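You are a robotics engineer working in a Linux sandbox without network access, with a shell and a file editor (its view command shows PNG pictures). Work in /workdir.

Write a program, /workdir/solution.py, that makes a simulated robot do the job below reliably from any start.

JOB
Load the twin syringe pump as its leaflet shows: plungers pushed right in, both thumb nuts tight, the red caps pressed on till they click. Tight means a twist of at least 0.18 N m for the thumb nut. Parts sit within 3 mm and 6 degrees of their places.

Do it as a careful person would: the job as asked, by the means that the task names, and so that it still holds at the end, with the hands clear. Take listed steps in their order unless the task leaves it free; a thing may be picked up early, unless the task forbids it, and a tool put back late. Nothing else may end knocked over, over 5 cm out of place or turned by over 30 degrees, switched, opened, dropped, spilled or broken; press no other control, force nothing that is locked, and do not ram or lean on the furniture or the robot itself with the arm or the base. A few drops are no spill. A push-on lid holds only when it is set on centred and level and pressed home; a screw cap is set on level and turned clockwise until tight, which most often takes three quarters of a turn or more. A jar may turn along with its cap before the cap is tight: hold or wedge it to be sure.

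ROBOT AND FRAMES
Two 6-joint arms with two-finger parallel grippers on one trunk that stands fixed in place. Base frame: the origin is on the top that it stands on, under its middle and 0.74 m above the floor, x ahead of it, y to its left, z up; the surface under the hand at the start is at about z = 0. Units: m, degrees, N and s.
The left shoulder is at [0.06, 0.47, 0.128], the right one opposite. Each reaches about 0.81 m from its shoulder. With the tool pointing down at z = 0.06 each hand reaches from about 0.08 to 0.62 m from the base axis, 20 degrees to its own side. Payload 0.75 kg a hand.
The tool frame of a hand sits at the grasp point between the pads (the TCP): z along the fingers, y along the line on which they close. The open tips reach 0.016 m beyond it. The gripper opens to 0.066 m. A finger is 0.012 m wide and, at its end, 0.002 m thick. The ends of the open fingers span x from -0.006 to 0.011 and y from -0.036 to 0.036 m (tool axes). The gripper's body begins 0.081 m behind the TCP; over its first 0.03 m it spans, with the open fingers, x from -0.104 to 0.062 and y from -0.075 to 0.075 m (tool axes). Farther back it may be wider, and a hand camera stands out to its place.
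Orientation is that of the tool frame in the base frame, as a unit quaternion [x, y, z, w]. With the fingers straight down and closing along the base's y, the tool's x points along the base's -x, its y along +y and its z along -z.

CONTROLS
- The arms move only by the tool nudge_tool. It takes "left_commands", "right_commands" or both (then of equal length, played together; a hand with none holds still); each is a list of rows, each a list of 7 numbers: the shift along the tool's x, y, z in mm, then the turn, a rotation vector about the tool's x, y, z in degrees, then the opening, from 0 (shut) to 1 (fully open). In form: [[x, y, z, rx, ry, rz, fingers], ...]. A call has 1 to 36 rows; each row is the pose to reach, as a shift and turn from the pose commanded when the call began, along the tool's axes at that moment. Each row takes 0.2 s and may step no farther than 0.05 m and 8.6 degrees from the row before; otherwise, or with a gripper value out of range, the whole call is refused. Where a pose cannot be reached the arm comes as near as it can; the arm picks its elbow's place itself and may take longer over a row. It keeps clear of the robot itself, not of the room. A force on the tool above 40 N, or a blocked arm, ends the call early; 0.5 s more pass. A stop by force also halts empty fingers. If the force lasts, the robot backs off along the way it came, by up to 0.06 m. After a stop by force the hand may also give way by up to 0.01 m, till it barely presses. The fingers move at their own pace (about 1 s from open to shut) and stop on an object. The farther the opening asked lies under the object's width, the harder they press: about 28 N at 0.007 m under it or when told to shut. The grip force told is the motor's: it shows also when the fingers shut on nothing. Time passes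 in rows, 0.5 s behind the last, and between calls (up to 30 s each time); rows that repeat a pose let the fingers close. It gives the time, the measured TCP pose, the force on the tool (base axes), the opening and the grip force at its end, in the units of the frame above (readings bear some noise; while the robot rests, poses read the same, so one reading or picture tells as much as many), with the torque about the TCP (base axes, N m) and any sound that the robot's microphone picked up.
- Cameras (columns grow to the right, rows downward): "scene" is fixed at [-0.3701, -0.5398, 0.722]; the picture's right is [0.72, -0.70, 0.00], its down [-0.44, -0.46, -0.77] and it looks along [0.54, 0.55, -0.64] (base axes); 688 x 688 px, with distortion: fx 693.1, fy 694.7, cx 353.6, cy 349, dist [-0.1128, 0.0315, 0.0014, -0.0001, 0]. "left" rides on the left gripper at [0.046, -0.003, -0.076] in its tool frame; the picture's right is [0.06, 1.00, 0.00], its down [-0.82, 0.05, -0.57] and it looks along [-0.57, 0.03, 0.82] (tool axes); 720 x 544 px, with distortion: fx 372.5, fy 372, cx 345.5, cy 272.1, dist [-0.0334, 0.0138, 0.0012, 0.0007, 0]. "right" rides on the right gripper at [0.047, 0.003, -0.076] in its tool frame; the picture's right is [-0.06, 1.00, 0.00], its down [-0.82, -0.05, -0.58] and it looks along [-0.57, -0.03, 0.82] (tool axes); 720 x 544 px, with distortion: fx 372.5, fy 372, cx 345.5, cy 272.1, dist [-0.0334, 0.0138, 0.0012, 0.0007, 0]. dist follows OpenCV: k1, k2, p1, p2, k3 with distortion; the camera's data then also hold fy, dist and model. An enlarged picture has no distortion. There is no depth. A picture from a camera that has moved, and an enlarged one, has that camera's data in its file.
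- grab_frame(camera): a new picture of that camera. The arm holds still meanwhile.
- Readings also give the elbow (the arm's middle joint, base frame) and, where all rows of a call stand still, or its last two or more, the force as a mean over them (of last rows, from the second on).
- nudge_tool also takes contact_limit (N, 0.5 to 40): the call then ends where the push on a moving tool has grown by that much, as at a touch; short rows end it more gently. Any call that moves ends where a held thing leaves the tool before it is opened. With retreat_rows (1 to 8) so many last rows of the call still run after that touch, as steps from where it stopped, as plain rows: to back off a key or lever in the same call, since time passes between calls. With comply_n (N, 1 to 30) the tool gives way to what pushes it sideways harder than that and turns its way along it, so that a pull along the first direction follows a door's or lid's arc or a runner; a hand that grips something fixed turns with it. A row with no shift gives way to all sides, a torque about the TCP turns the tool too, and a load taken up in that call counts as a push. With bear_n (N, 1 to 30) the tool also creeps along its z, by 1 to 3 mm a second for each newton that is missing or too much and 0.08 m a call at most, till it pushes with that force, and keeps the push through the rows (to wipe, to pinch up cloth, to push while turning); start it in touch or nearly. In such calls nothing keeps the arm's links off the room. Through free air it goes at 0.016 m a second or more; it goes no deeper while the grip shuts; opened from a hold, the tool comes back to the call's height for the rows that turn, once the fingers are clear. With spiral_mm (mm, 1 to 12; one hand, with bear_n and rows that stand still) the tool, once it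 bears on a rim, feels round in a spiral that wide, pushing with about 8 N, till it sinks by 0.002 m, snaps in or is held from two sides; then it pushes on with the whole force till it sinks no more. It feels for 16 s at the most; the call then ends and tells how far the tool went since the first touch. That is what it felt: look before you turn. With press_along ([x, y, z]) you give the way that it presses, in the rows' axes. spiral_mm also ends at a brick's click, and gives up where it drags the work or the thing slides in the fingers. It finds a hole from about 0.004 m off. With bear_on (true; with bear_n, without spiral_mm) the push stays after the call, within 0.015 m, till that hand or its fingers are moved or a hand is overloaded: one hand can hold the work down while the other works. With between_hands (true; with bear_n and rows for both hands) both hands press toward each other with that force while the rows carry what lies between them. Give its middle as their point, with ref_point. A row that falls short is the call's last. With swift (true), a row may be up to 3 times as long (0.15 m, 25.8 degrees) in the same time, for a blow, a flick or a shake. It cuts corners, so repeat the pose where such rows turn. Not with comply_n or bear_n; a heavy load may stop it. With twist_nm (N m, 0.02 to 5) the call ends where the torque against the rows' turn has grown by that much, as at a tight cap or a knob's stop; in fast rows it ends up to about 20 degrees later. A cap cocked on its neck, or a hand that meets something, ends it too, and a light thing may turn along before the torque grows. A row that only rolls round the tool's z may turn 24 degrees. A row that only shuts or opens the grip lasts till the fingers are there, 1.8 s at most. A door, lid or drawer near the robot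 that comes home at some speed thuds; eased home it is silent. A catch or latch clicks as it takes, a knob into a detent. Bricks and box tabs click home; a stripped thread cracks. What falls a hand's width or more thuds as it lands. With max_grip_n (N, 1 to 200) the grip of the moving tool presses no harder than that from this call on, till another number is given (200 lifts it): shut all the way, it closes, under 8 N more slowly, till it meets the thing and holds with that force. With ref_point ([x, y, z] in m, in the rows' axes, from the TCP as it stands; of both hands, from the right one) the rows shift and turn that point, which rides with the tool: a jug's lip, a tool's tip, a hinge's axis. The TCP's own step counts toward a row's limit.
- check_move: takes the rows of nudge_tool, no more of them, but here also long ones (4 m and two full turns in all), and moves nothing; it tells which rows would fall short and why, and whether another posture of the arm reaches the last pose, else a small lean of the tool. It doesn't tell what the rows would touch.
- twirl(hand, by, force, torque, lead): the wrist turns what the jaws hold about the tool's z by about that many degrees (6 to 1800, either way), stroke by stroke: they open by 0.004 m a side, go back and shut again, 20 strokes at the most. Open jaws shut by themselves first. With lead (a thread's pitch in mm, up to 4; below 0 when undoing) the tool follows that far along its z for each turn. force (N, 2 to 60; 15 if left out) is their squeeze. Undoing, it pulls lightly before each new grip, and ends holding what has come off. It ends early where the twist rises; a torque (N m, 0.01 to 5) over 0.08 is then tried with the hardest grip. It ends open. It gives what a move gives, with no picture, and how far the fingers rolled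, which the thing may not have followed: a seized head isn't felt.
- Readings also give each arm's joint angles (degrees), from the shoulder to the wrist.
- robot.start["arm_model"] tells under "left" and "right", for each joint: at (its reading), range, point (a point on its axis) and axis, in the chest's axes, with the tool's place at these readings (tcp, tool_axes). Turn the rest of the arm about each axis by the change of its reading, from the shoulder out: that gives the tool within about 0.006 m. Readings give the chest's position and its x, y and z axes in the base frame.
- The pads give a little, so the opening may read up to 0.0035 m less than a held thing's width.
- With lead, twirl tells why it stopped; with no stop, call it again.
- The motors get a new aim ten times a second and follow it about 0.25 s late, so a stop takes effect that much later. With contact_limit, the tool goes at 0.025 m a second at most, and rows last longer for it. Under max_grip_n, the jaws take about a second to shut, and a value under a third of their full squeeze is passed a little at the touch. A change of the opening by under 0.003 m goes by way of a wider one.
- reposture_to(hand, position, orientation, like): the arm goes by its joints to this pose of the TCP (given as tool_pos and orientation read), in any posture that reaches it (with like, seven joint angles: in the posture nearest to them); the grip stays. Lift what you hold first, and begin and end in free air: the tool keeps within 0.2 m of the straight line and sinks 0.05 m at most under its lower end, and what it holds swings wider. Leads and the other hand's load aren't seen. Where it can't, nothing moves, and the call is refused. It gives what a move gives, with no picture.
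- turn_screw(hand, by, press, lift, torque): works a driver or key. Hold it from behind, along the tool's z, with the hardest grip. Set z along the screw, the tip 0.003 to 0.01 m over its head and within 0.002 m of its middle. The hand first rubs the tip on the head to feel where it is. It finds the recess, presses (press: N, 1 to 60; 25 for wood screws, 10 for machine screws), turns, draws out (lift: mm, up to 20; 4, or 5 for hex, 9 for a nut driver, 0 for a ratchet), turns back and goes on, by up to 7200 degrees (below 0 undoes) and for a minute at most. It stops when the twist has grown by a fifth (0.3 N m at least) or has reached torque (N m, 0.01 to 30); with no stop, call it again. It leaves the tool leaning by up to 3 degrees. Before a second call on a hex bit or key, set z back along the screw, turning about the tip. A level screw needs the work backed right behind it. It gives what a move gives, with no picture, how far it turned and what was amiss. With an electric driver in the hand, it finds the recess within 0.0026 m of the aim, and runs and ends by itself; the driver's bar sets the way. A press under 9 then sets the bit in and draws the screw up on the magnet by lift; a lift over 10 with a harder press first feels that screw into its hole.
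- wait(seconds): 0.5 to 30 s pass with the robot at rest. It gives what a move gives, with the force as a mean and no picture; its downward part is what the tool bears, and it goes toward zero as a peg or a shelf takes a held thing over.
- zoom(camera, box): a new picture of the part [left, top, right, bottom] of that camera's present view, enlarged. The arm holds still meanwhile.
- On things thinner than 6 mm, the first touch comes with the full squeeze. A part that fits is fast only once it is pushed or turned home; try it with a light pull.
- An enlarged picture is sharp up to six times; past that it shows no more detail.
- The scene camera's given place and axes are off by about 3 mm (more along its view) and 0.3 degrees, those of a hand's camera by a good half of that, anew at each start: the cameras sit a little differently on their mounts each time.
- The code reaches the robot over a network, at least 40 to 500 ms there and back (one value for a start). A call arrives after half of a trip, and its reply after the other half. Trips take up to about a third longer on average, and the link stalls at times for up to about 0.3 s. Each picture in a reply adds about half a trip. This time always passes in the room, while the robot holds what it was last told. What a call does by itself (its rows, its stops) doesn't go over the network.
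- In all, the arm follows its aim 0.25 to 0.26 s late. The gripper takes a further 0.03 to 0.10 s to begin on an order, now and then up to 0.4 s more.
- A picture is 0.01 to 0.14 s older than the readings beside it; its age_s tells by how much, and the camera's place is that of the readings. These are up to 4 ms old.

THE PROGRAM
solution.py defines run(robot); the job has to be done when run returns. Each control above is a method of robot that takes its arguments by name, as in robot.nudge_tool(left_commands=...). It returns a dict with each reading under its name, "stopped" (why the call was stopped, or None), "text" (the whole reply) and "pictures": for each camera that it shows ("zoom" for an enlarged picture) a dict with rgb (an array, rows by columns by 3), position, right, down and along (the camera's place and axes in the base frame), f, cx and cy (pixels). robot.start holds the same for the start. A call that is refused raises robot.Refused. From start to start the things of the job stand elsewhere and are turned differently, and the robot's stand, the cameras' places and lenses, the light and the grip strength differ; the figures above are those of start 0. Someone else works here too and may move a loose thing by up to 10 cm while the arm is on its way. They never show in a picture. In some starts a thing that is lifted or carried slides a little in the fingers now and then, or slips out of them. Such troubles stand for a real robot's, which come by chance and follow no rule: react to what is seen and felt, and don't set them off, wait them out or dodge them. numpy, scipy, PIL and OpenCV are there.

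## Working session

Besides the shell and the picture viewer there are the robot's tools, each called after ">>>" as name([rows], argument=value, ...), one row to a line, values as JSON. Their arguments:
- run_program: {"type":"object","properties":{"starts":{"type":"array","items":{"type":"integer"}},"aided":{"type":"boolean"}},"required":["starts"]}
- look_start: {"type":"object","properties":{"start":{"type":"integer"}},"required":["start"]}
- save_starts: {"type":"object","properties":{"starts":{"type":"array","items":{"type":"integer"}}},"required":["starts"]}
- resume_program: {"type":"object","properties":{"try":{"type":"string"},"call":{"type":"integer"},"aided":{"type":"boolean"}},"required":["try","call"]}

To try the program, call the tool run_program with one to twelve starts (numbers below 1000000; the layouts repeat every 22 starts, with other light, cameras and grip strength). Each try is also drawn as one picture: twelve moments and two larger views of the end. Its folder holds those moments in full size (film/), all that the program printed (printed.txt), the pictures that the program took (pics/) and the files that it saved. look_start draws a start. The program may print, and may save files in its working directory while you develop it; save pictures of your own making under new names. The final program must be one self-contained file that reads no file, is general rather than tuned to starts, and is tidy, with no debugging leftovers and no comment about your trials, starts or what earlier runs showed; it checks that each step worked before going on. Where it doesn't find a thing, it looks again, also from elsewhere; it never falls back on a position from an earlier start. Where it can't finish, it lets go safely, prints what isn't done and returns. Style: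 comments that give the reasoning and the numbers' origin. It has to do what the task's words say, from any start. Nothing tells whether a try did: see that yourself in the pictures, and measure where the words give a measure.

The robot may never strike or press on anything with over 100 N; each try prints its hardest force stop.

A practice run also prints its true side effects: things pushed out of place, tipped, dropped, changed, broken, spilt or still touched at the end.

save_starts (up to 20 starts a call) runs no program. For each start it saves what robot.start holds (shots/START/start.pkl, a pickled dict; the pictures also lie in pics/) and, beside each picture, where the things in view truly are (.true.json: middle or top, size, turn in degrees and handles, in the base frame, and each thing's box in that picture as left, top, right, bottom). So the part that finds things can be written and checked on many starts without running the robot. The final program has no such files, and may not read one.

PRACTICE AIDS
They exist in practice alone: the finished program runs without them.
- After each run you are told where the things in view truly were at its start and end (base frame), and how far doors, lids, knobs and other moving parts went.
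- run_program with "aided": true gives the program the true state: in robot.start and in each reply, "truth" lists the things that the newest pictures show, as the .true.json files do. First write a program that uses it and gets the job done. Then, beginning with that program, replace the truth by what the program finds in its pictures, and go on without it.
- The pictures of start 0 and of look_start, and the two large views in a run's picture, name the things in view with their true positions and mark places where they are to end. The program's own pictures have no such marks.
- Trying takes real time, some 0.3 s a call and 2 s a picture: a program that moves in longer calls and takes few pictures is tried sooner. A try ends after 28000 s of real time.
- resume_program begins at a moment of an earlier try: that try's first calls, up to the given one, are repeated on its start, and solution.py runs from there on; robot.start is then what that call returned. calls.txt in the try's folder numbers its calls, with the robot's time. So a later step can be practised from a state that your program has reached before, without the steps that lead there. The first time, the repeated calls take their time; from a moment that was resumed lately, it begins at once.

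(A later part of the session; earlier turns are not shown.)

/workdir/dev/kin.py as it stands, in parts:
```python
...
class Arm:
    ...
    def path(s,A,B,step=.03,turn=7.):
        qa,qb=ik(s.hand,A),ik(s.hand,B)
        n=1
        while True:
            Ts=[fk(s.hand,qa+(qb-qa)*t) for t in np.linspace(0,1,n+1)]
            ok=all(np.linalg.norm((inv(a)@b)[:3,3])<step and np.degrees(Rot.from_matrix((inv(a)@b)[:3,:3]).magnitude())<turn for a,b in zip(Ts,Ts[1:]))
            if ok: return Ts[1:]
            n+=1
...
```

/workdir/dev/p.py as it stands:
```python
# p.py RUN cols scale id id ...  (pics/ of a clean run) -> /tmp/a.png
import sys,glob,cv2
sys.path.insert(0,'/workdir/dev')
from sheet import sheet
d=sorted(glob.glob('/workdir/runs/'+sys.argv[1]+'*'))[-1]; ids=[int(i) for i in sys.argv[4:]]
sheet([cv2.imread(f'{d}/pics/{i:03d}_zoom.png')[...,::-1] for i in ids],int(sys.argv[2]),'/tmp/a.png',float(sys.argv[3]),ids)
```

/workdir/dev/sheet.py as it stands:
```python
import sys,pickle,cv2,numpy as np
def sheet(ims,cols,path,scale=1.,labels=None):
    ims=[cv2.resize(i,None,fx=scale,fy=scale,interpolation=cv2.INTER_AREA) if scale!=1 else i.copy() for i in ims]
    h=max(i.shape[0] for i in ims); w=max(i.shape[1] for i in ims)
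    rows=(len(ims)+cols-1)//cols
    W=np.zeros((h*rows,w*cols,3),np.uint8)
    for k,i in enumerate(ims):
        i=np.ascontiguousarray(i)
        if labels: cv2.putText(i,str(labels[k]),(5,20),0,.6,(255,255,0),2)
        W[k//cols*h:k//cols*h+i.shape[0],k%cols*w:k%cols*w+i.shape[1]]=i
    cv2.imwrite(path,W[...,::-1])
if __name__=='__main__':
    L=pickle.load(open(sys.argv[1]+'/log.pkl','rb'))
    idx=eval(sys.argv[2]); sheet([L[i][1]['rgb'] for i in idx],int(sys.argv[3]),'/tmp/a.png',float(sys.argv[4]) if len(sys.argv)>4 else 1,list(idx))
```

```bash
cd /workdir; cat src/60_task.py
```

```text
# ----------------------------------------------------------------------------------------------
# Handling: taking a part up, bringing it to a pose, letting it go.
# ----------------------------------------------------------------------------------------------

class Hands:
    def __init__(self, robot):
        self.robot, self.world = robot, World(robot)

    def go(self, arm, pose):
        arm.travel(route(self.world, arm, pose))

    def park(self, arm):
        pose = tool_pose([0.33, arm.shoulder[1], 0.33], 0)
        if apart(arm.pose(), pose)[0] > 0.04:
            self.go(arm, pose)

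    def take_turn(self, arm):
        for other in self.world.arms:
            if other is not arm:
                self.park(other)

    def scan(self, eye, things, points=None, hints=()):
        """One picture, searched for those of these things that are lost; true if none is left."""
        world = self.world
        picture = world.picture(eye, points, closest=6)
        world.match(picture, eye, world.landmarks)
        finder = Finder(world, picture, eye)
        return all([thing.found or finder.find(thing, hints) for thing in things])

    def hover(self, point, distance):
        """Brings a free hand's camera over a point; gives that camera, if any can get there."""
        view = lookout(self.world, point, distance)
        if view:
            self.take_turn(view[0])
            view[0].grip(FULL_OPENING)
            view[0].spent.append(view[1])
            self.go(*view)
            return view[0].eye

    def search(self, things, near=None, hints=()):
        """Looks for lost things: where one was last, with the scene camera, then all over the table."""
        world = self.world

        def from_above(x, y, distance):
            eye = self.hover([x, y, 0.01], distance)
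            return eye and self.scan(eye, things, hints=hints)
        if near is not None and from_above(*near[:2], 0.27):
            return
        for arm in world.arms:
            self.park(arm)
        for y0, y1 in ((-500, 50), (-100, 450)) if world.known() else ((-500, 450),):
            if self.scan(world.scene, things, box('mat', -50, 480, y0, y1, 0, 60).corners, hints):
                return
        # Till the leaflet is known, the hands stay higher than its top.
        distance = 0.33 if world.known(LEAFLET) else 0.42
        for y, x in itertools.product((-0.36, -0.18, 0, 0.18, 0.36), (0.28, 0.08)):
            if from_above(x, y, distance):
                return
        raise Trouble('not found: ' + ', '.join(thing.name for thing in things if not thing.found))

    def orient(self, eye, cap):
        """A cap's outline is the same either way round, but its groove lies 2 mm off its middle,
        toward the open end. True if the groove shows."""
        picture = self.world.picture(eye, apply(cap.pose(), CAP.corners), closest=4)
        if not self.world.match(picture, eye, [cap]):
            return False
        if abs(cap.pose()[2, 1]) > 0.6:  # it stands on end, and will be laid flat first
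            return True
        pose = inv(eye.pose()) @ cap.pose()
        facing = 6.5 * MM * unit(inv(pose)[:3, 3] * [1, 0, 1])
        offsets = np.arange(-3.5, 3.5, 0.1) * MM
        rings = [rot(Y, a) @ facing + CAP.middle + np.outer(offsets, Y) for a in range(-40, 41, 10)]
        u = np.clip(picture.project(apply(pose, rings)) + 0.5, 0, picture.size - 1).astype(int)
        red = picture.rgb[u[..., 1], u[..., 0], 0].mean(0)
        say('groove', offsets[red.argmin()] * 1e3, red.min() / np.median(red))
        if offsets[red.argmin()] > 0:
            cap.put(cap.pose() @ CAP.flip(Z), spread(2, 3))
        return red.min() < 0.9 * np.median(red)

    def locate(self, parts):
        """Finds parts and confirms each in a further, closer picture: two views also fix its height."""
        world, doubtful, near = self.world, list(parts), None
        world.decoys, fresh = [], set()
        for _ in range(len(parts) + 6):
            lost = [part for part in doubtful if not part.found]
            if lost:
                self.search(lost, near)
                fresh.update(lost)
            part = doubtful[0]
            near = part.middle()
            eye = self.hover(near, 0.2)
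            if eye is None:
                raise Trouble(f'the {part.name} lies out of reach')
            picture = world.picture(eye)
            world.match(picture, eye, world.landmarks)
            for other in list(doubtful):
                seen = apply(inv(eye.pose()), other.middle())
                if np.linalg.norm(seen) < 0.3 and picture.shows(picture.project(seen), 40):
                    other.loosen(lying(other.pose(), 1.5, 2, 1))
                    if world.match(picture, eye, [other]) and (other.shape is not CAP or self.orient(eye, other)):
                        doubtful.remove(other)
            if not doubtful:
                return
            if part in doubtful:
                part.lose()
                if not Finder(world, picture, eye).find(part) and part in fresh:
                    world.decoys.append(near)
                fresh.add(part)
        raise Trouble(f'the {doubtful[0].name} does not show clearly')

    def relocate(self, part, *hints):
        """Finds a part afresh. Moved along its length, it would still half fit where it was."""
        if part.found:
            near, hints = part.middle(), (part.pose(), *hints)
            part.lose()
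            self.search([part], near, hints)
        self.locate([part])

    def survey(self):
        world = self.world
        for arm in world.arms:
            arm.grip(FULL_OPENING)
            arm.travel(sweep(arm, [arm.angles, raised(arm, arm.angles, max(0.33 - arm.pose()[2, 3], 0.01))]))
        for arm in world.arms:
            self.park(arm)
            world.calibrate(arm)
        self.search(world.things[:3])
        world.mat_end = world.pump.middle()[1] - 0.62  # the pump stands that far from it
        self.locate(world.things[3:])

    def see(self, arm, thing, *landmarks):
        """Looks at a thing with a hand's camera; true if it and the first landmark are where expected."""
        points = None if landmarks else apply(thing.pose(), thing.shape.corners)
        # A pinch lets a part slide between the pads and pivot on them: mostly a little, at times far.
        for slide in (1, 6) if thing is arm.load else (0,):
            own = adjoint(inv(thing.local))
            thing.loosen(own @ spread([1, 0.1, 1], [0.2, 2, 0.2]) @ own.T * slide ** 2)
            seen = self.world.look(arm.eye, [thing, *landmarks], points, closest=1.3)
            if thing in seen:
                break
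        return all(one in seen for one in (thing, *landmarks[:1]))

    def check(self, arm, thing, *landmarks):
        expected = thing.pose()
        if not self.see(arm, thing, *landmarks):
            names = ' and the '.join(one.name for one in (thing, *landmarks[:1]))
            raise Trouble(f'the picture does not show the {names} as expected')
        if apart(expected, thing.pose())[1] > 120:
            raise Trouble(f'the {thing.name} is the other way round than it seemed')

    def reach(self, part, hold):
        """Brings the open fingers round a part, looking at it three times on the way down."""
        arm, arm.width = hold.arm, part.shape.widths[hold.grip]

        def tool(height):
            return shift(height * Z) @ part.pose() @ hold.twin @ part.shape.grips[hold.grip]
        self.take_turn(arm)
        arm.grip(hold.opening)
        self.go(arm, tool(0.055))
        for height, within in ((0.055, 8 * MM), (0.022, (hold.opening - arm.width) / 8), (0, 1 * MM)):
            arm.settle(tool(height), within)
            self.check(arm, part)
        for _ in range(3):
            arm.settle(tool(0), 1 * MM)
            if apart(arm.pose(), tool(0))[0] < 3.5 * MM:
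                return
            # A fingertip stands on something and sticks there, so the hand comes down afresh.
            self.withdraw(arm, 0.008)
            arm.settle(tool(0.012), 1 * MM)
            self.check(arm, part)
        raise Trouble(f'the fingers do not get round the {part.name}')

    def pick(self, part, hold):
        arm = hold.arm
        self.reach(part, hold)
        arm.grip(0)
        arm.load, arm.source = part, part.pose()
        # As the pads shut they may turn it and it may pivot on them; it rolls only if they are canted to it.
        own = adjoint(frame((inv(part.pose() @ hold.twin) @ arm.pose())[:3, :3]))
        roll = angle(np.eye(3), np.abs(part.shape.grips[hold.grip, :3, 1])).min() / 2
        part.put(part.pose() @ hold.twin, own @ spread(1.5, [0.8 + roll, 2, 2 + roll]) @ own.T, arm)
        if not arm.holding():
            raise Trouble(f'the fingers have not closed on the {part.name}')

    def lift(self, arm):
        self.withdraw(arm, 0.05)
        self.check(arm, arm.load)
        say('held', arm.load.local[:3, 3] * 1e3, arm.opening, arm.reply[arm.name + '_finger_force'])

    def let_go(self, arm):
        part, arm.load = arm.load, None
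        part.put(part.pose(), spread(1.5, 2))
        arm.grip(arm.width + LOOSE)

    def withdraw(self, arm, height=0.045):
        arm.travel(arm.line(shift(height * Z) @ arm.pose(), 8 * MM))

    def lay_down(self, arm, wanted):
        """Lowers the held part till something bears it, at the wanted pose or on a free spot near it."""
        part = arm.load
        for _ in range(3):
            tool, held = set_aside(self.world, arm, wanted), part.local
            self.go(arm, shift(0.045 * Z) @ tool)
            self.see(arm, part)  # where it shows badly it still goes down, by feel
            if apart(held, part.local)[1] < 4:  # else it has pivoted on the way
                break
        tool = tool @ held @ inv(part.local)
        for height in (0.028, 0.012):
            arm.travel(arm.line(shift(height * Z) @ tool))
        arm.push(shift(-0.008 * Z) @ tool, -Z, 6, apply(part.local, part.shape.middle))
        self.let_go(arm)
        if abs(arm.pose()[2, 1]) > 0.3:  # one finger is under the part: it has to slide out
            arm.travel(arm.line(arm.pose() @ shift(-0.02 * Z)))
        self.withdraw(arm)

    def fetch(self, part, seat, approach):
        """Gets a part into a hand that can bring it to its seat, by way of the table if need be."""
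        for _ in range(6):
            hold, spot = plan(self.world, part, seat, approach, movable=True)
            if hold is None:
                raise Trouble(f'no hand can take the {part.name} as it lies')
            upset = not part.shape.alike(part.pose(), part.shape.rests[0])
            hold.arm.spent.append(part.pose() @ hold.twin @ part.shape.grips[hold.grip])  # till it has worked
            self.pick(part, hold)
            self.lift(hold.arm)
            hold.arm.spent.pop()
            if spot is None:
                return hold.arm
            self.lay_down(hold.arm, spot)
            if upset or not self.see(hold.arm, part):
                self.relocate(part)
        raise Trouble(f'the {part.name} does not come to lie as a hand needs it')

    def free(self, arm):
        """Empties a hand after some trouble, and takes it up and away."""
        if arm.load and arm.holding():
            self.lay_down(arm, arm.source)
        elif arm.load:
            self.let_go(arm)
        elif arm.fingers == 0:
            arm.grip(arm.opening + LOOSE)
        if arm.pose()[2, 3] < 0.15:
            self.withdraw(arm)

    def recover(self):
        """Clears the hands after some trouble, and makes sure of the pump and the board."""
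        world = self.world
        for arm in world.arms:
            self.free(arm)
        for arm in world.arms:
            self.park(arm)
        picture = world.picture(world.scene, box('mat', -50, 480, -500, 450, 0, 60).corners)
        seen = world.match(picture, world.scene, world.landmarks)
        for landmark in world.landmarks:
            if landmark not in seen:
                near = landmark.middle() if landmark.found else None
                landmark.lose()
                self.search([landmark], near)
```

```bash
cd /workdir; cat src/70_job.py
```

```text
# ----------------------------------------------------------------------------------------------
# The job, in the leaflet's order.
# ----------------------------------------------------------------------------------------------

class Seat:
    """A part's place on the pump, in mm in the pump's frame, and how the part gets there.

    It goes in along `way`, led by its point `nose`. At `gap` short of the place it is still 3 to
    4 mm clear of everything. It has to be aimed to within `fit`, may be pushed with `force` (N),
    and is home when it is seen less than `slack` short: caught on anything, it would be more.
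    """

    def __init__(self, shape, place, way, gap, fit, slack, force=10, nose=(0, 0, 0)):
        self.shape, self.pose, self.way, self.force = shape, shift(np.array(place) * MM), way, force
        self.gap, self.fit, self.slack, self.nose = gap * MM, fit * MM, slack * MM, np.array(nose) * MM


# A nut drops over its stud's pilot to a height of 100 mm, and is tight 6 mm further down.
NUT_TRAVEL = 5.8 * MM
# N m: the 0.18 that is asked, a fifth more for the wrist's gears, and three times a mean reading's
# scatter. A weak grip slips before that; then two strokes that reach the first two terms will do.
TIGHT_TWIST, SLIP_TWIST = 0.27, 0.22
SEATS = ([Seat(BARREL, (x, -5.5, 75), -Z, 12, 1, 2.5) for x in (-34, 34)]
         + [Seat(BAR, (0, 12, 85.2), -Z, 24, 1.3, 3), Seat(NUT, (0, 12, 100), -Z, 9, 0.9, 2)]
         + [Seat(PLUNGER, (x, -49.5, 75.3), Y, 89, 0.9, 1.5, 5, (0, 125, 0)) for x in (-34, 34)]
         + [Seat(YOKE, (0, -66.2, 59.2), -Z, 50, 1.2, 3), Seat(NUT, (0, -66.2, 100), -Z, 9, 0.9, 2)]
         + [Seat(CAP, (x, 86, 75), -Y, 11, 1, 2, 7) for x in (-34, 34)])


class Job(Hands):
    def __init__(self, robot):
        super().__init__(robot)
        self.surveyed, self.done = False, []
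        self.troubled, self.troubles = None, collections.Counter()
        # A picture that shows next to nothing can leave a fit without a solution: that is a ValueError.
        self.setbacks = (Trouble, robot.Refused, ValueError)

    def goal(self, seat, short=0.0):
        return self.world.pump.pose() @ shift(-seat.way * short) @ seat.pose

    def approach(self, seat, run_up=0.03):
        """Shifts from a seat at which the hand has to be free: on its way in, and up from there."""
        way = self.world.pump.pose()[:3, :3] @ seat.way
        return [-way * short for short in (0, seat.gap / 2, seat.gap + run_up)] + [run_up * Z]

    def offset(self, part, seat):
        """How far a part's middle is short of its place, and how far to the side of it."""
        offset = apply(inv(self.goal(seat)), part.middle()) - part.shape.middle
        return -offset @ seat.way, np.linalg.norm(np.cross(offset, seat.way))

    def engaged(self, part, seat):
        """Whether a part is on its way into a seat, so that it can only go in or out along it."""
        short, aside = self.offset(part, seat)
        return -0.01 < short < seat.gap - 3 * MM and aside < 5 * MM

    def stance(self, arm, seat, twins):
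        """The twin of the held part with which the hand is best placed at the seat."""
        part = arm.load
        tools = self.goal(seat) @ twins @ inv(part.local)
        cost = stances(arm, Room(self.world, part), tools, arm.width + 0.002, self.approach(seat, 0.015))
        if not np.isfinite(cost.min()):
            raise Trouble(f'the {part.name} sits in the hand so that it cannot go to its place')
        return twins[cost.argmin()]

    def aim(self, arm, seat, twin, landmarks):
        """Brings the held part to the mouth of its seat, by looks and moves."""
        part, nose = arm.load, apply(inv(twin), seat.nose)
        way = self.goal(seat)[:3, :3] @ seat.way
        # A run-up in one direction takes the play out of the joints.
        for extra, within in [(20, 5 * MM), (9, 3 * MM)] + [(0, 0.85 * seat.fit)] * 5:
            def goal():
                return self.goal(seat, seat.gap + extra * MM) @ twin @ inv(part.local)
            arm.settle(goal(), within, apply(part.local, nose), way)
            # The fingers hide much of the pump: one poor picture of it is no reason to give up.
            if not self.see(arm, part, *landmarks) and extra < 20:
                self.check(arm, part, *landmarks)
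            self.stance(arm, seat, twin[None])
            miss = arm.miss(goal(), apply(part.local, nose), way)
            say('align', miss / MM, step_between(goal(), arm.pose())[3:] * 57.3)
            if not extra and np.linalg.norm(miss) < seat.fit and apart(goal(), arm.pose())[1] < 1.5:
                return

    def drive(self, arm, seat, twin, landmarks):
        """Pushes the held part on into its seat, while that gains ground. True if it is home."""
        part, way = arm.load, self.goal(seat)[:3, :3] @ seat.way
        short = self.offset(part, seat)[0]
        # The first stretch goes straight on as it was aimed; after that the seat guides the part.
        past = 4 * MM if seat.way[1] else 1 * MM  # what goes in downward needs no pressing
        goal = shift(way * min(short + past, 0.06)) @ arm.pose()
        while True:
            before, arm.sounds = short, []
            arm.push(goal, way, seat.force, apply(part.local @ inv(twin), seat.nose))
            if arm.sounds[-1:] == ['snap']:
                return True
            self.check(arm, part, *landmarks)
            short, aside = self.offset(part, seat)
            say('  == pushed short %.1f aside %.1f' % (short / MM, aside / MM))
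            if short < seat.slack and aside < 4 * MM and seat.shape is not CAP:
                return True
            if before - short < 2 * MM:
                return False
            goal = self.goal(seat, -4 * MM) @ twin @ inv(part.local)

    def insert(self, arm, seat):
        """Brings the held part into its seat; where it catches, it is drawn back and aimed anew."""
        part, way = arm.load, self.goal(seat)[:3, :3] @ seat.way
        # Plungers and caps go onto a barrel, which has some play in its saddles.
        landmarks = [self.world.pump] + [barrel for barrel in self.world.known(BARREL)
                                         if seat.way[1] and self.offset(barrel, seat)[1] < 0.01]
        twin = self.stance(arm, seat, part.shape.twins)
        if not self.engaged(part, seat):
            self.go(arm, self.goal(seat, seat.gap + 0.035) @ twin @ inv(part.local))
        for _ in range(4):
            home = False
            try:
                if not self.engaged(part, seat):
                    self.aim(arm, seat, twin, landmarks)
                home = self.drive(arm, seat, twin, landmarks)
                if home:
                    return
            finally:
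                if not home and arm.holding():
                    back = seat.gap + 0.03 - self.offset(part, seat)[0]
                    arm.travel(arm.line(shift(-way * back) @ arm.pose(), 5 * MM))
        raise Trouble(f'the {part.name} does not go into its place')

    def stroke(self, arm, stride, friction):
        """Turns a gripped nut till the wrist's range ends, the nut is tight or the pads slip round it.
        Gives the highest twist that three readings in a row bear out."""
        twists, borne_out, step, anchor = [0, 0], 0, 5, arm.pose()
        while arm.angles[5] < 150 and borne_out < TIGHT_TWIST:
            twists.append(arm.roll(min(step, 156 - arm.angles[5])) - friction)
            borne_out, level = max(borne_out, np.mean(twists[-3:])), max(twists[-2:])
            if level < 0.1:
                step, anchor = stride, arm.pose()
            else:
                step = np.clip((TIGHT_TWIST - level) / 0.012, 2, 15)
            if apart(anchor, arm.pose())[0] > 2 * MM or arm.opening < arm.width - 4 * MM:  # slipping pads walk off
                break
        say(friction, np.round(twists, 2).tolist())
        return borne_out

    def tighten(self, arm, nut, seat):
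        """Screws a nut down its stud in strokes of the wrist, taking a new grip for each."""
        running, reached = [], [0, 0]
        for _ in range(14):
            arm.roll(-158 - arm.angles[5])
            running += [arm.roll(3) for _ in range(1 if running else 3)]
            nut.loosen(spread([0.1, 0.1, 1], 0.1))
            self.check(arm, nut, self.world.pump)
            height, tool = self.offset(nut, seat)[0], arm.pose()
            say('stroke', height * 1e3, self.offset(nut, seat)[1] * 1e3)
            upright = frame(turn_onto(tool[:3, 2], -Z) @ tool[:3, :3], self.goal(seat, height + 0.02)[:3, 3])
            if np.linalg.norm(arm.miss(upright, 0.012 * Z, Z)) > 6 * MM:
                raise Trouble('the fingers have slid off the thumb nut')
            arm.settle(upright, 1 * MM, 0.012 * Z, Z)
            arm.grip(0)
            # At the end the twist can rise by 0.3 N m in 18 degrees, so the last two turns go in short steps.
            stride = 156 if height > 2.3 * MM - NUT_TRAVEL and max(reached) < 0.1 else 15
            reached = sorted([*reached, self.stroke(arm, stride, np.mean(running))])
            arm.grip(arm.width + LOOSE)
            if reached[-1] >= TIGHT_TWIST or reached[-2] >= SLIP_TWIST:
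                return
        raise Trouble('the thumb nut does not get tight')

    def install(self, part, seat):
        pump, goal, approach = self.world.pump, self.goal(seat), self.approach(seat)
        if self.engaged(part, seat):
            hold, _ = plan(self.world, part, goal, approach, movable=False)
            if hold is None:
                raise Trouble(f'no hand can get at the {part.name} in its place')
            arm = hold.arm
            # A nut may be on its thread already: it must not be pulled at.
            (self.reach if seat.shape is NUT else self.pick)(part, hold)
        else:
            arm = self.fetch(part, goal, approach)
        if arm.load:
            self.insert(arm, seat)
            self.let_go(arm)
        part.put(part.pose(), spread(1.5, 2), pump)
        if seat.shape is NUT:
            self.tighten(arm, part, seat)
        self.withdraw(arm)
        self.check(arm, part, pump)
        short, aside = self.offset(part, seat)
        say('  == released', part.name, short * 1e3, aside * 1e3, arm.sounds)
        short += NUT_TRAVEL * (seat.shape is NUT)
        if seat.shape is CAP and arm.sounds[-1:] != ['snap']:
            raise Trouble('the cap has popped off its catch again')
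        if short > seat.slack + 0.5 * MM or aside > 3.5 * MM:
            raise Trouble(f'the {part.name} is {np.hypot(short, aside) / MM:.0f} mm off its place')

    def choose(self, seat):
        """The part for a seat: one that is in it already, else the least troubled, else the nearest.

        A part that has strayed gets a second try at once: the fuller the pump, the less room there is beside it.
        """
        def rank(part):
            rounds, second_try = divmod(self.troubles[part], 2)
            if not part.found:
                return True, rounds, -second_try, 1
            return (not self.engaged(part, seat), rounds, -second_try,
                    np.linalg.norm(part.middle() - self.goal(seat)[:3, 3]))
        return min((part for part in self.world.things if part.shape is seat.shape and part not in self.done), key=rank)

    def review(self, part):
        """Looks at things anew after trouble with a part. Till the bar is on, the barrels lie loose."""
        loose = self.done[:] if len(self.done) < 3 else []
        self.recover()
        self.relocate(part, self.goal(SEATS[len(self.done)]))  # it may have dropped into its seat
        if loose:
            self.locate(loose)
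        for barrel, seat in zip(loose, SEATS):
            if np.abs(self.offset(barrel, seat)).max() > 4 * MM:
                self.done = self.done[:SEATS.index(seat)]
            else:
                barrel.put(barrel.pose(), spread(1.5, 2), self.world.pump)

    def step(self):
        """Fills the next seat. After trouble it looks at things anew, and may go on with a like part."""
        part = self.troubled
        try:
            if not self.surveyed:
                self.survey()
                self.surveyed = True
            if part:
                self.review(part)
            seat = SEATS[len(self.done)]
            part = self.choose(seat)
            if not part.found:
                self.locate([part])
            self.install(part, seat)
            self.done.append(part)
            self.troubled = None
        except self.setbacks as trouble:
            say('TROUBLE', trouble, '' if isinstance(trouble, Trouble) else __import__('traceback').format_exc())
            self.troubles[part] += 1
            if self.troubles[part] > 12:
                raise
            print(f'trying again: {trouble}')
            self.troubled = part

    def work(self):
        try:
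            while len(self.done) < len(SEATS):
                self.step()
        except self.setbacks as trouble:
            print(f'giving up: {trouble}')

    def finish(self):
        for arm in self.world.arms:
            try:
                self.free(arm)
                self.park(arm)
            except self.setbacks as trouble:
                print(f'the {arm.name} hand is not clear: {trouble}')


def run(robot):
    job = Job(robot)
    job.work()
    job.finish()
    for seat in SEATS[len(job.done):]:
        print(f'not done: {seat.shape.name}')
```

```bash
cd /workdir; python dev/p.py 049_start119 3 0.6 745 758 771 775 778 780 781 784 787
```

```text
[ WARN:0@0.016] global loadsave.cpp:275 findDecoder imread_('/workdir/runs/049_start119/pics/745_zoom.png'): can't open/read file: check file path/integrity
Traceback (most recent call last):
  File "/workdir/dev/p.py", line 6, in <module>
    sheet([cv2.imread(f'{d}/pics/{i:03d}_zoom.png')[...,::-1] for i in ids],int(sys.argv[2]),'/tmp/a.png',float(sys.argv[3]),ids)
           ~~~~~~~~~~~~~~~~~~~~~~~~~~~~~~~~~~~~~~~~^^^^^^^^^^
TypeError: 'NoneType' object is not subscriptable
```

View /tmp/a.png

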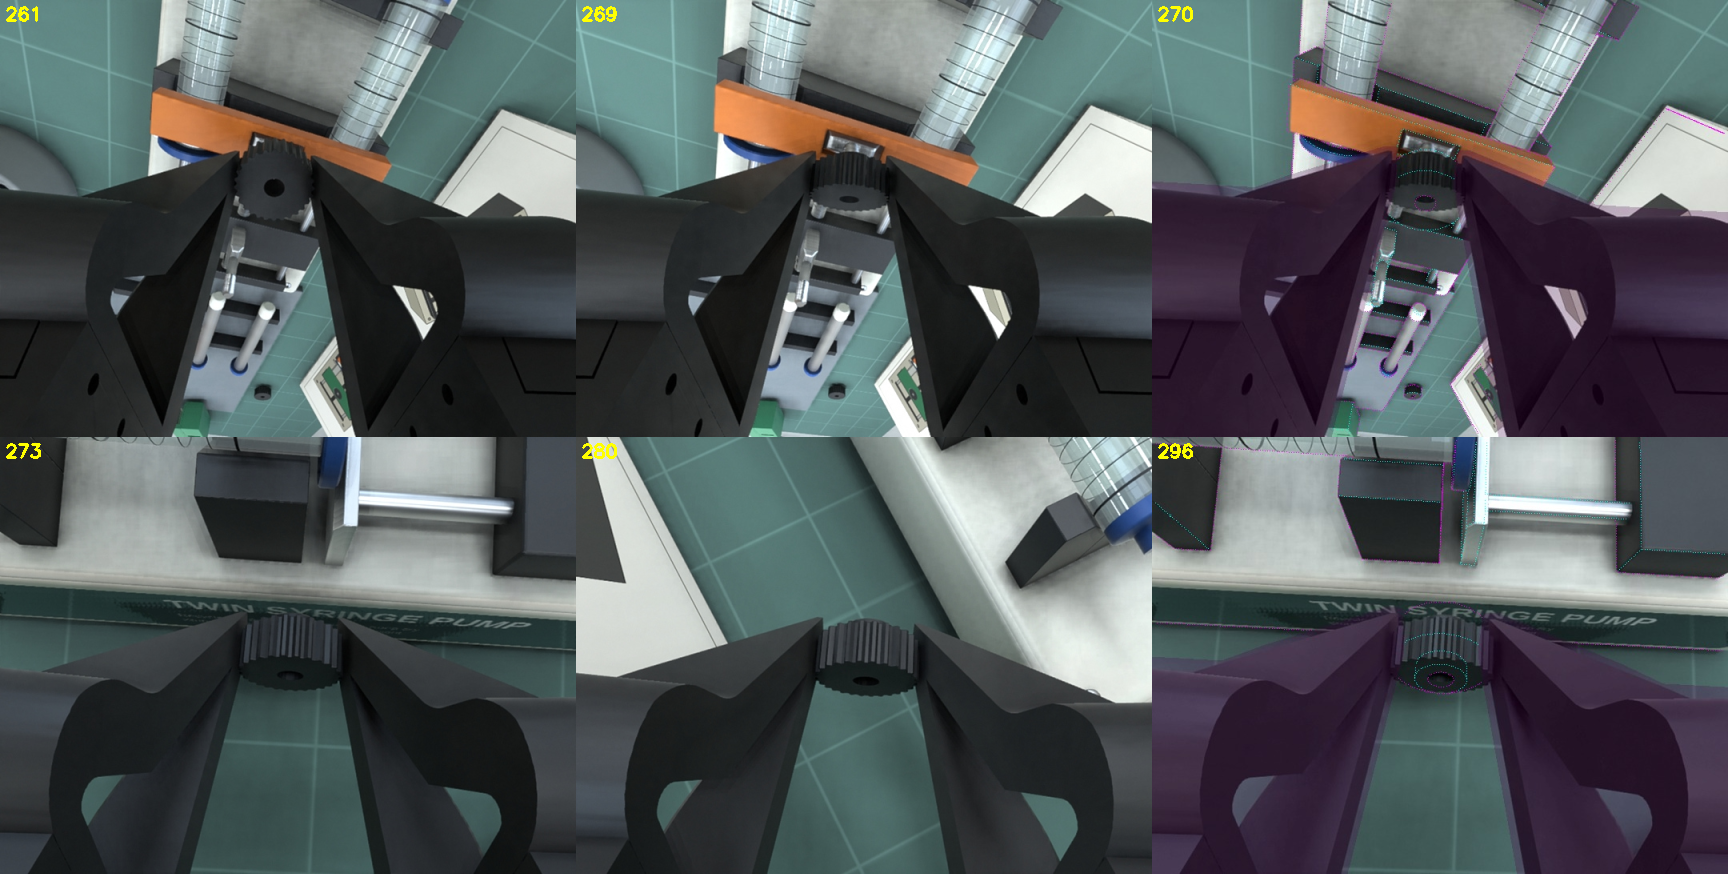

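```bash
cd /workdir; python - <<'E'
import glob,os
z=[l.split() for l in open('runs/049_start119/calls.txt') if 'zoom' in l]
p=sorted(int(os.path.basename(f).split('_')[0]) for f in glob.glob('runs/049_start119/pics/*_zoom.png'))
print(len(z),len(p))
print([(int(a[0]),a[1],b) for a,b in zip(z,p) if 1170<float(a[1])<1480])
E
```

```text
414 414
[(655, '1176.4', 715), (658, '1182.4', 718), (661, '1189.0', 721), (663, '1191.6', 724), (667, '1198.0', 728), (671, '1205.0', 732), (673, '1211.4', 734), (675, '1213.9', 736), (678, '1217.7', 739), (693, '1242.7', 754), (696, '1247.8', 757), (701, '1261.6', 763), (703, '1264.0', 765), (709, '1274.1', 771), (712, '1279.0', 774), (715, '1285.8', 777), (717, '1288.2', 779), (724, '1298.4', 786), (739, '1322.8', 802), (745, '1330.9', 808), (758, '1354.0', 821), (771, '1375.3', 834), (775, '1388.6', 838), (778, '1396.4', 842), (780, '1404.0', 844), (781, '1405.1', 845), (784, '1411.3', 848), (787, '1417.6', 851), (791, '1431.3', 855), (794, '1437.5', 858), (798, '1454.9', 862), (801, '1460.6', 865), (803, '1469.0', 867), (804, '1470.3', 868), (807, '1475.9', 872)]
```

```bash
cd /workdir; python dev/p.py 049_start119 4 0.6 765 771 774 777 779 786 802 808 821 834 838 842
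```

```text
(no output)
```

View /tmp/a.png

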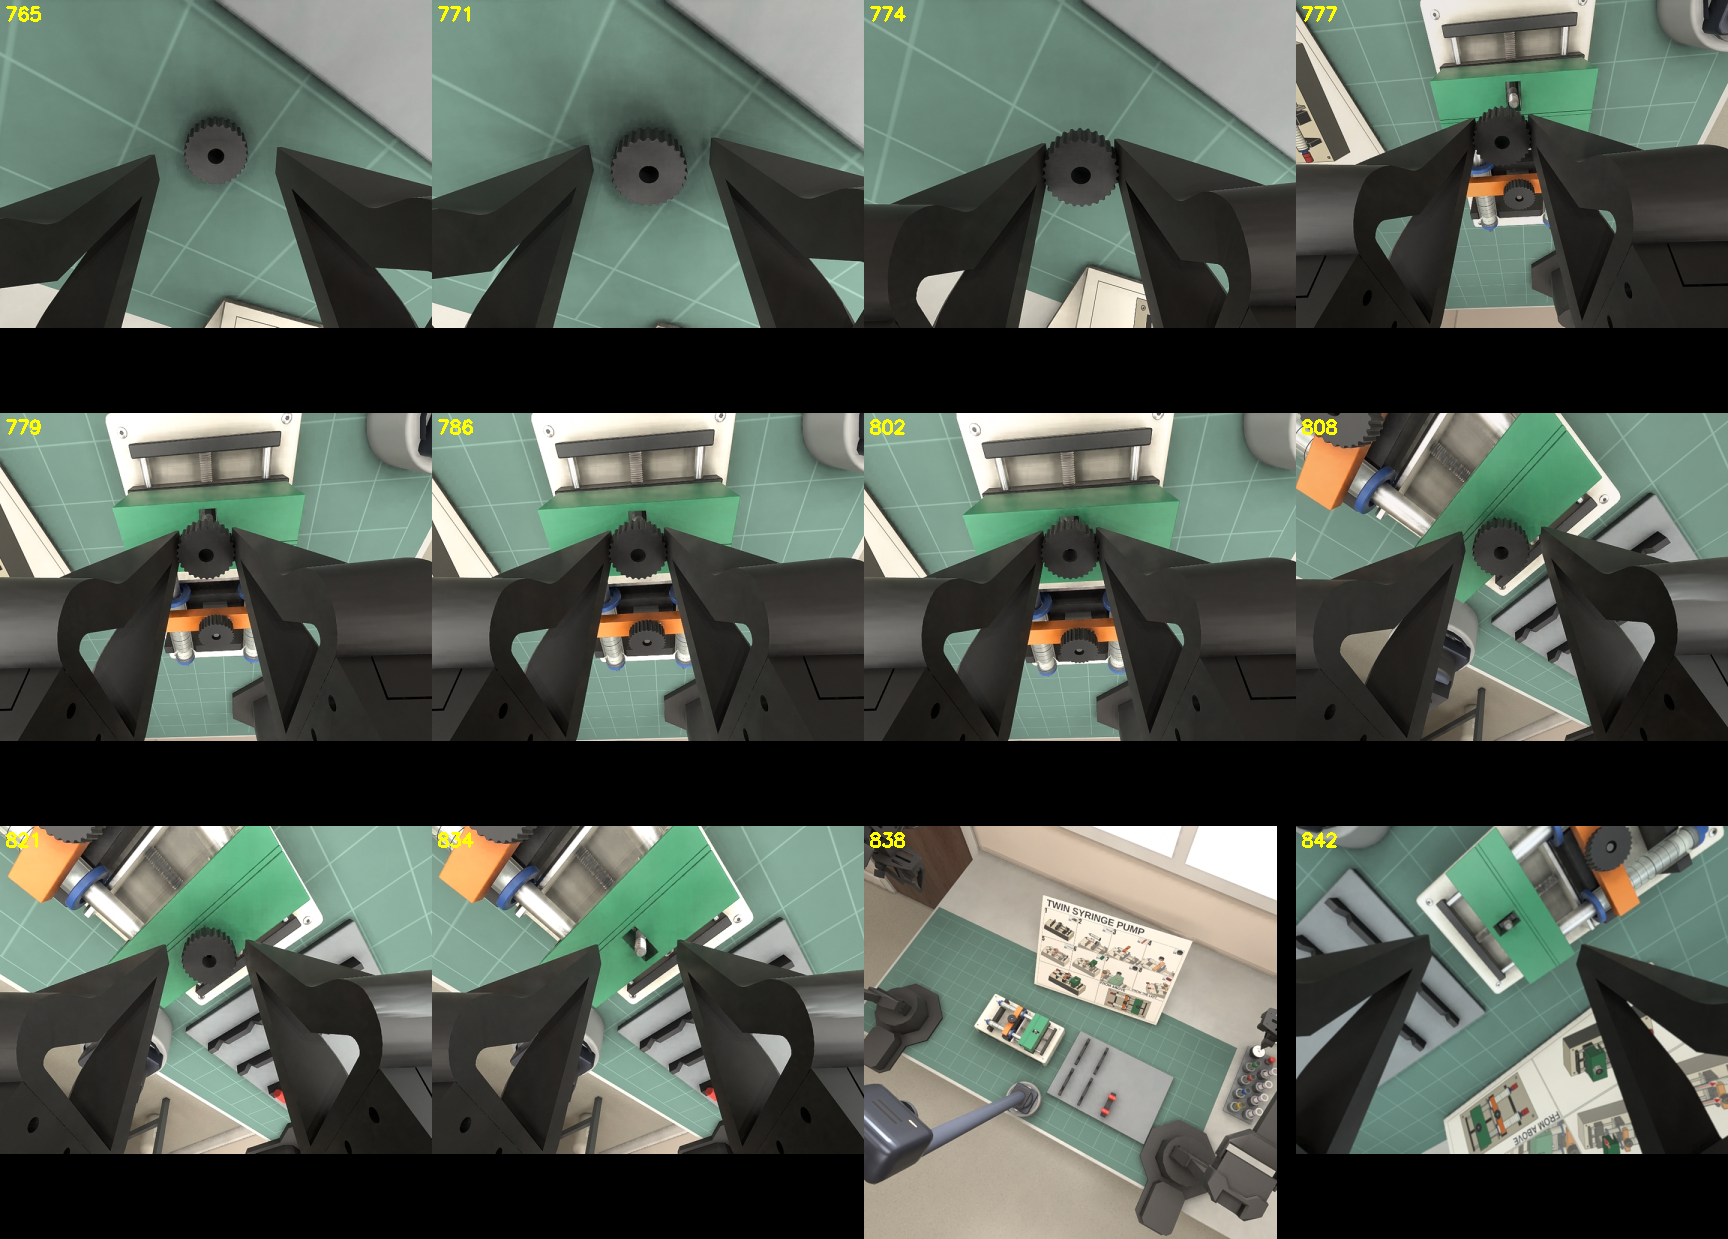

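```bash
cd /workdir; for i in 802 808 821 834; do cat runs/049_start119/pics/${i}_zoom.json; echo; done; python - <<'E'
import cv2,numpy as np
ims=[cv2.imread(f'/workdir/runs/049_start119/pics/{i}_zoom.png')[120:330,230:470] for i in (802,808,821,834)]
ims=[cv2.resize(cv2.convertScaleAbs(i,alpha=1.7),None,fx=3,fy=3,interpolation=cv2.INTER_CUBIC) for i in ims]
cv2.imwrite('/tmp/a.png',np.vstack([np.hstack(ims[:2]),np.hstack(ims[2:])]))
E
cat src/40_arm.py
```

```text
{"position": [0.1791, 0.0119, 0.1959], "right": [-0.9934, 0.0469, -0.1043], "down": [-0.0154, 0.8484, 0.5292], "along": [0.1133, 0.5273, -0.842], "f": 364.9, "cx": 346.5, "cy": 274.3, "age_s": 0.029}
{"position": [0.2153, 0.0901, 0.1979], "right": [0.6916, -0.7133, 0.1136], "down": [-0.6431, -0.5364, 0.5466], "along": [-0.3289, -0.451, -0.8296], "f": 364.9, "cx": 346.5, "cy": 274.3, "age_s": 0.049}
{"position": [0.2113, 0.094, 0.2014], "right": [0.759, -0.6426, 0.1047], "down": [-0.5799, -0.594, 0.5576], "along": [-0.296, -0.4839, -0.8235], "f": 364.9, "cx": 346.5, "cy": 274.3, "age_s": 0.027}
{"position": [0.2116, 0.094, 0.2021], "right": [0.7551, -0.6462, 0.1109], "down": [-0.5844, -0.5868, 0.5604], "along": [-0.2971, -0.4879, -0.8208], "f": 364.9, "cx": 346.5, "cy": 274.3, "age_s": 0.029}
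# ----------------------------------------------------------------------------------------------
# The arms.
# ----------------------------------------------------------------------------------------------

# Links in m, from the robot's arm model: the upper arm runs 0.3 up and 0.06 ahead to the elbow.
UPPER_ARM, CRANK, FOREARM, HAND = np.hypot(.06, .3), np.degrees(np.arctan2(.06, .3)), 0.3, 0.2
# The joints' ranges less a few degrees. Near 0 the wrist's pitch is singular, so it stays above 15.
LOWEST, HIGHEST = np.array([-170, -98, 30, -170, 15, -168]), np.array([170, 66, 168, 170, 120, 168])
FULL_OPENING = 0.066
# N m a degree with which each joint's motor pulls toward its aim.
STIFFNESS = np.array([0.75, 4.6, 4.0, 1.35, 0.65, 0.2])
# What the joints' true angles differ from their readings by: a part that stays for the whole start
# (degrees, then m of the shoulder's place), and a part that changes with the posture.
LASTING = np.r_[1.2, 1.2, 1.2, 2.5, 2.5, 2.5, 3 * MM, 3 * MM, 2 * MM]
PASSING = np.r_[.3, .3, .3, .7, .7, .7, 1.5 * MM, 1.5 * MM, 1.5 * MM]


class Trouble(Exception):
    """A step did not go as meant; the text says what was seen or felt."""


class Arm:
    """One arm: its kinematics, its errors in the filter, and moves that allow for its friction.

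    Joint angles are six, in degrees, each positive about its own axis.
    """

    found = True

    def __init__(self, robot, belief, name):
        self.robot, self.belief, self.name = robot, belief, name
        self.shoulder = np.array([0.06, 0.47 if name == 'left' else -0.47, 0.128])
        self.slot, self.errors = belief.enrol(self, 18), np.zeros(18)
        belief.reset(self.slot, np.diag(np.r_[LASTING, PASSING] ** 2))
        self.sounds = []
        self.note(robot.start)
        self.aim, self.looked_at = self.angles, self.angles
        self.play = np.zeros(6)
        self.fingers = min(self.opening / FULL_OPENING, 1)
        self.load = self.width = self.source = None  # the part held, its width there, and where it lay
        self.spent = []  # tool poses that are not to be tried again: failed takes, views already had
        self.eye = Body(belief, name)
        self.mount, self.pictures = inv(self.read) @ Picture(robot.start['pictures'][name]).given, 0
        self.eye.put(self.pose() @ self.mount, spread(1.8, 0.25), self)

    def forward(self, q):
        elbow = shift(self.shoulder) @ spin(Z, q[0]) @ spin(Y, q[1]) @ shift([.06, 0, .3])
        wrist = elbow @ spin(Y, q[2]) @ shift(FOREARM * Z)
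        return wrist @ spin(Z, q[3]) @ spin(Y, q[4]) @ spin(Z, q[5]) @ shift(HAND * Z)

    def inverse(self, poses):
        """Joint angles for one pose or many, elbow up; beyond reach the elbow is left straight."""
        wrist = poses[..., :3, 3] - HAND * poses[..., :3, 2] - self.shoulder
        out, up = np.hypot(wrist[..., 0], wrist[..., 1]), wrist[..., 2]
        bend = np.arccos(np.clip((out ** 2 + up ** 2 - UPPER_ARM ** 2 - FOREARM ** 2)
                                 / (2 * UPPER_ARM * FOREARM), -1, 1))
        yaw = np.arctan2(wrist[..., 1], wrist[..., 0])
        lean = np.arctan2(out, up) - np.arctan2(FOREARM * np.sin(bend), UPPER_ARM + FOREARM * np.cos(bend))
        forearm = Rotation.from_euler('ZY', np.stack([yaw, lean + bend], -1)).as_matrix()
        W = np.swapaxes(forearm, -1, -2) @ poses[..., :3, :3]
        q = [yaw, lean, bend, np.arctan2(W[..., 1, 2], W[..., 0, 2]), np.arccos(np.clip(W[..., 2, 2], -1, 1)),
             np.arctan2(W[..., 2, 1], -W[..., 2, 0])]
        return np.degrees(np.stack(q, -1)) + [0, -CRANK, CRANK, 0, 0, 0]

    def note(self, reply):
        self.reply = reply
        turn = Rotation.from_quat(reply[self.name + '_orientation']).as_matrix()
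        self.read = frame(turn, reply[self.name + '_tool_pos'])
        self.angles = self.inverse(self.read)
        self.opening = reply[self.name + '_opening']
        self.force = np.array(reply[self.name + '_force'])
        for line in reply['text'].splitlines():
            if line.startswith('heard:'):
                self.sounds += re.findall('snap|pop', line)

    def pose(self, angles=None):
        """Where the tool truly is at these readings, as far as is known."""
        error = self.errors[:9] + self.errors[9:]
        return shift(error[6:]) @ self.forward((self.angles if angles is None else angles) + error[:6])

    def angles_for(self, poses):
        """The readings at which the tool truly is at these poses."""
        error = self.errors[:9] + self.errors[9:]
        return self.inverse(shift(-error[6:]) @ poses) - error[:6]

    def reaches(self, poses):
        q = self.angles_for(poses)
        return np.all((q > LOWEST) & (q < HIGHEST), -1)

    def forearms(self, poses):
        """Points along the forearm for each of these tool poses."""
        yaw, lean = np.radians(self.angles_for(poses)[:, :2] + [0, CRANK]).T
        elbow = self.shoulder + UPPER_ARM * np.c_[np.sin(lean) * np.cos(yaw), np.sin(lean) * np.sin(yaw), np.cos(lean)]
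        return np.linspace(elbow, poses[:, :3, 3] - HAND * poses[:, :3, 2], 7, axis=1)

    def slope(self):
        own = np.kron(np.eye(2), self.pose()[:3, :3].T) @ np.c_[self.jacobian(np.zeros(3)), np.eye(6, 3)]
        slope = np.zeros((6, len(self.belief.covariance)))
        slope[:, self.slot] = np.tile(own, 2)
        return slope

    def correct(self, change):
        self.errors = self.errors + change

    def note_picture(self, picture):
        """Takes the readings from a picture's camera pose, and loosens the filter for the way since
        the last: the posture's share of the error is forgotten over about 60 degrees of travel."""
        # The camera's pose is given more finely than the tool's; where it sits is averaged over pictures.
        self.pictures += 1
        self.mount = between(self.mount, inv(self.read) @ picture.given, 1 / self.pictures)
        self.angles = self.inverse(picture.given @ inv(self.mount))
        kept = np.exp(-(np.linalg.norm(self.angles - self.looked_at) + 0.5) / 60)
        passing, covariance = slice(self.slot.start + 9, self.slot.stop), self.belief.covariance
        covariance[passing] *= kept
        covariance[:, passing] *= kept
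        covariance[passing, passing] += np.diag(PASSING ** 2) * (1 - kept ** 2)
        self.errors[9:] *= kept
        self.looked_at = self.angles

    def friction(self):
        """How far (degrees) each joint trails its aim: half the gap between going up and going down.

        The shoulder's grows with the weight that it bears, and so with the wrist's reach.
        """
        pose = self.pose()
        reach = np.hypot(*(pose[:3, 3] - HAND * pose[:3, 2] - self.shoulder)[:2])
        return np.array([0.33, max(1.5 * reach, 0.4), 0.45, 0.1, 0.1, 0.33])

    def send(self, aims, **options):
        """Sends joint aims as rows. Gives why the robot stopped them, or None."""
        aims = list(aims)
        while aims:
            start = self.forward(self.aim)
            # A row's turn counts from the call's start, so a call has to end short of half a turn.
            turned = np.cumsum([apart(self.forward(a), self.forward(b))[1] for a, b in zip([self.aim] + aims, aims)])
            count = min((turned < 165).sum(), 36)
            batch, aims = aims[:count], aims[count:]
            steps = [step_between(start, self.forward(aim)) for aim in batch]
            rows = [[*map(float, np.r_[s[:3] / MM, np.degrees(s[3:]), self.fingers])] for s in steps]
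            self.note(self.robot.nudge_tool(**{self.name + '_commands': rows}, **options))
            # A row that falls short ends the call as well, and the robot then aims at what it has reached.
            stopped = self.reply['stopped'] or ''.join(re.findall('out of reach.*', self.reply['text']))
            if stopped:
                self.aim, self.play = self.angles, np.zeros(6)
                return stopped
            self.aim = batch[-1]
        return None

    def follow(self, path):
        """Moves through these readings. A joint that turns back is first led across its friction."""
        band, play, passed, aim, aims = 0.85 * self.friction(), self.play, self.angles, self.aim, []
        for angles in path:
            step = np.where(np.abs(angles - passed) > 0.03, angles - passed, 0)
            led = np.where(step > 0, np.maximum(play, band), np.where(step < 0, np.minimum(play, -band), play))
            aim, play, passed = aim + step + led - play, led, passed + step
            aims.append(aim)
        stopped = self.send(aims + aims[-1:] * (len(aims) > 2))
        if not stopped:
            short = np.abs(path[-1] - path[0]).max() < 4
            self.play = np.clip(play + short * (passed - self.angles), -1.5 * band, 1.5 * band)
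        return stopped

    def travel(self, path):
        stopped = self.follow(path)
        if stopped:
            raise Trouble(f'the {self.name} arm was stopped on its way: {stopped}')

    def line(self, pose, pace=10 * MM):
        """Readings along the straight line from here to a pose, a row (0.2 s) apart."""
        here = self.pose()
        distance, turn = apart(here, pose)
        rows = int(max(distance / pace, turn / 3)) + 1
        return self.angles_for(np.array([between(here, pose, (k + 1) / rows) for k in range(rows)]))

    def jacobian(self, point):
        """How a point of the tool shifts, and the tool turns (base axes), for a degree of each joint."""
        here = self.pose() @ shift(point)
        steps = [step_between(here, self.pose(self.angles + 0.01 * j) @ shift(point)) for j in np.eye(6)]
        return np.kron(np.eye(2), here[:3, :3]) @ np.transpose(steps) / 0.01

    def miss(self, pose, point, free):
        """The shift (base axes) that a point of the tool lacks; along `free` it counts a fifth."""
        miss = apply(pose, point) - apply(self.pose(), point)
        return miss - 0.8 * free * (miss @ free)

    def trim(self, pose, point, free):
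        """A small correction. The big joints stick and then jump, so the wrist does what it can."""
        here = self.pose()
        lacking = np.r_[apply(pose, point) - apply(here, point), here[:3, :3] @ step_between(here, pose)[3:]]
        weights = np.eye(6) / np.radians(1)
        weights[:3, :3] = (np.eye(3) - 0.8 * np.outer(free, free)) / (0.3 * MM)
        slope = weights @ self.jacobian(point)
        reluctance = np.diag(1 / np.array([.15, .1, .15, 1, 1, 1]) ** 2)
        step = np.linalg.solve(slope.T @ slope + reluctance, slope.T @ weights @ lacking)
        before, change = self.angles, step + self.lead(step, 0.7) - self.play
        stopped = self.send(np.linspace(self.aim, self.aim + change, 6)[1:])
        if stopped:
            raise Trouble(f'the {self.name} arm was stopped: {stopped}')
        band = 1.3 * self.friction()
        self.play = np.clip(self.play + change - (self.angles - before), -band, band)

    def lead(self, step, share):
        """The lead over their friction that the joints need for this step; a slight one asks less."""
        band = share * self.friction()
        full = np.where(step > 0, np.maximum(self.play, band), np.minimum(self.play, -band))
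        return self.play + np.minimum(np.abs(step) / 0.08, 1) * (full - self.play)

    def settle(self, pose, within=1 * MM, point=np.zeros(3), free=np.zeros(3), tries=7):
        """Goes straight to a pose in free air, then corrects till a point of the tool is there.

        Each move scatters by about 1 mm, so the corrections go on till one happens to end well.
        """
        slack = self.aim - self.angles - self.play
        for _ in range(tries):
            distance, turn = apart(self.pose() @ shift(point), pose @ shift(point))
            if np.linalg.norm(self.miss(pose, point, free)) < within and turn < 0.6 + 0.4 * within / MM:
                break
            if distance > 3.5 * MM or turn > 1:
                self.travel(self.line(pose))
            else:
                self.trim(pose, point, free)
            if self.borne(-Z, point, slack + self.play) > 8:  # it stands on something: this is as low as it gets
                say('   settle stands on something', self.miss(pose, point, free) * 1e3, self.force)
                self.relieve(slack)
                break

    def give(self, point):
        """The degrees by which each joint yields to a newton, or a newton metre, at a point of the tool."""
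        return np.degrees(self.jacobian(point).T) / STIFFNESS[:, None]

    def borne(self, way, point, free_lag):
        """The force (N) that holds a point of the tool up along `way`.

        The reported force is mostly the big joints' friction (up to 20 N upward), so the load is
        reckoned from how much more the joints lag behind their aims than they do in free air.
        """
        # What each joint tells is blurred by its friction, by a seat's side forces (2 N, 0.1 N m) and
        # by the scatter of each call's aim, which is large in the joints of a stretched arm.
        give, scatter = self.give(point), np.linalg.inv(self.jacobian(np.zeros(3)))
        blur = (np.diag(0.5 * self.friction() + 0.1) ** 2 + give * np.repeat([2, 0.1], 3) ** 2 @ give.T
                + scatter @ spread(0.7, 0.3) @ scatter.T)
        bend = give[:, :3] @ way
        weights = np.linalg.solve(blur, bend)
        return max(weights @ (self.aim - self.angles - free_lag) / (weights @ bend), self.force[2] - 20)

    def relieve(self, slack):
        self.send(np.linspace(self.aim, self.angles + slack, 4)[1:])
        self.play = np.zeros(6)

    def push(self, goal, way, force, point):
        """Moves along `way` to the pose `goal`, or till a point of the tool is held up with so many
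        newtons, and then takes the load off."""
        def at(short):
            return self.angles_for(shift(-way * short) @ goal)

        def distance():
            return (apply(goal, point) - apply(self.pose(), point)) @ way
        left = aimed = distance()
        slack, lead = self.aim - self.angles - self.play, self.lead(at(left - 3 * MM) - at(left), 0.85)
        borne, heard, begun = 0, len(self.sounds), left
        while left > 0.5 * MM and borne < force and aimed > -0.03 and 'snap' not in self.sounds[heard:]:
            # Strides grow once the mouth of a seat is passed, and shrink with the load (about 1 N a mm).
            aimed -= min(np.clip(0.6 * (begun - left), 3 * MM, 9 * MM), left + 0.5 * MM, (force + 1 - borne) * 0.8 * MM)
            # The soft wrist is led by what the load bends it.
            aim = at(aimed) + slack + lead + 0.8 * max(borne, 0) * (self.give(point)[:, :3] @ way) * [0, 0, 0, 1, 1, 1]
            if self.send(np.linspace(self.aim, aim, 5)[1:]):
                return
            left, borne = distance(), self.borne(way, point, slack + lead)
            say('   push left %.1f borne %.1f' % (left * 1e3, borne), (apply(self.pose(), point) - apply(goal, point) + way * left) * 1e3, step_between(goal, self.pose())[3:] * 57.3, 'F', self.force)
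        self.play = lead
        if borne > 2 and 'snap' not in self.sounds[heard:]:  # a pull of 1 N would undo a snap
            self.relieve(slack)

    def roll(self, degrees):
        """Turns the last joint alone; gives the torque (N m) that it then bears, friction included."""
        stopped = self.send(np.linspace(self.aim, self.aim + np.eye(6)[5] * degrees, int(abs(degrees) / 20) + 2)[1:])
        # Pads that slip round a tight nut count as a loss of the held thing; the torque tells the rest.
        if stopped and 'left the tool' not in stopped:
            raise Trouble(f'the {self.name} wrist was stopped: {stopped}')
        self.play[5] = np.sign(degrees) * self.friction()[5]
        return -self.forward(self.angles)[:3, 2] @ self.reply[self.name + '_ft_torque']

    def holding(self):
        """Whether the fingers stand as wide as the load; their pads give by up to 3.5 mm."""
        return -0.006 < self.opening - self.width < 0.004

    def grip(self, opening, squeeze=200):
        self.fingers = float(np.clip(opening / FULL_OPENING, 0, 1))
        return self.send([self.aim] * 2, max_grip_n=squeeze)
```

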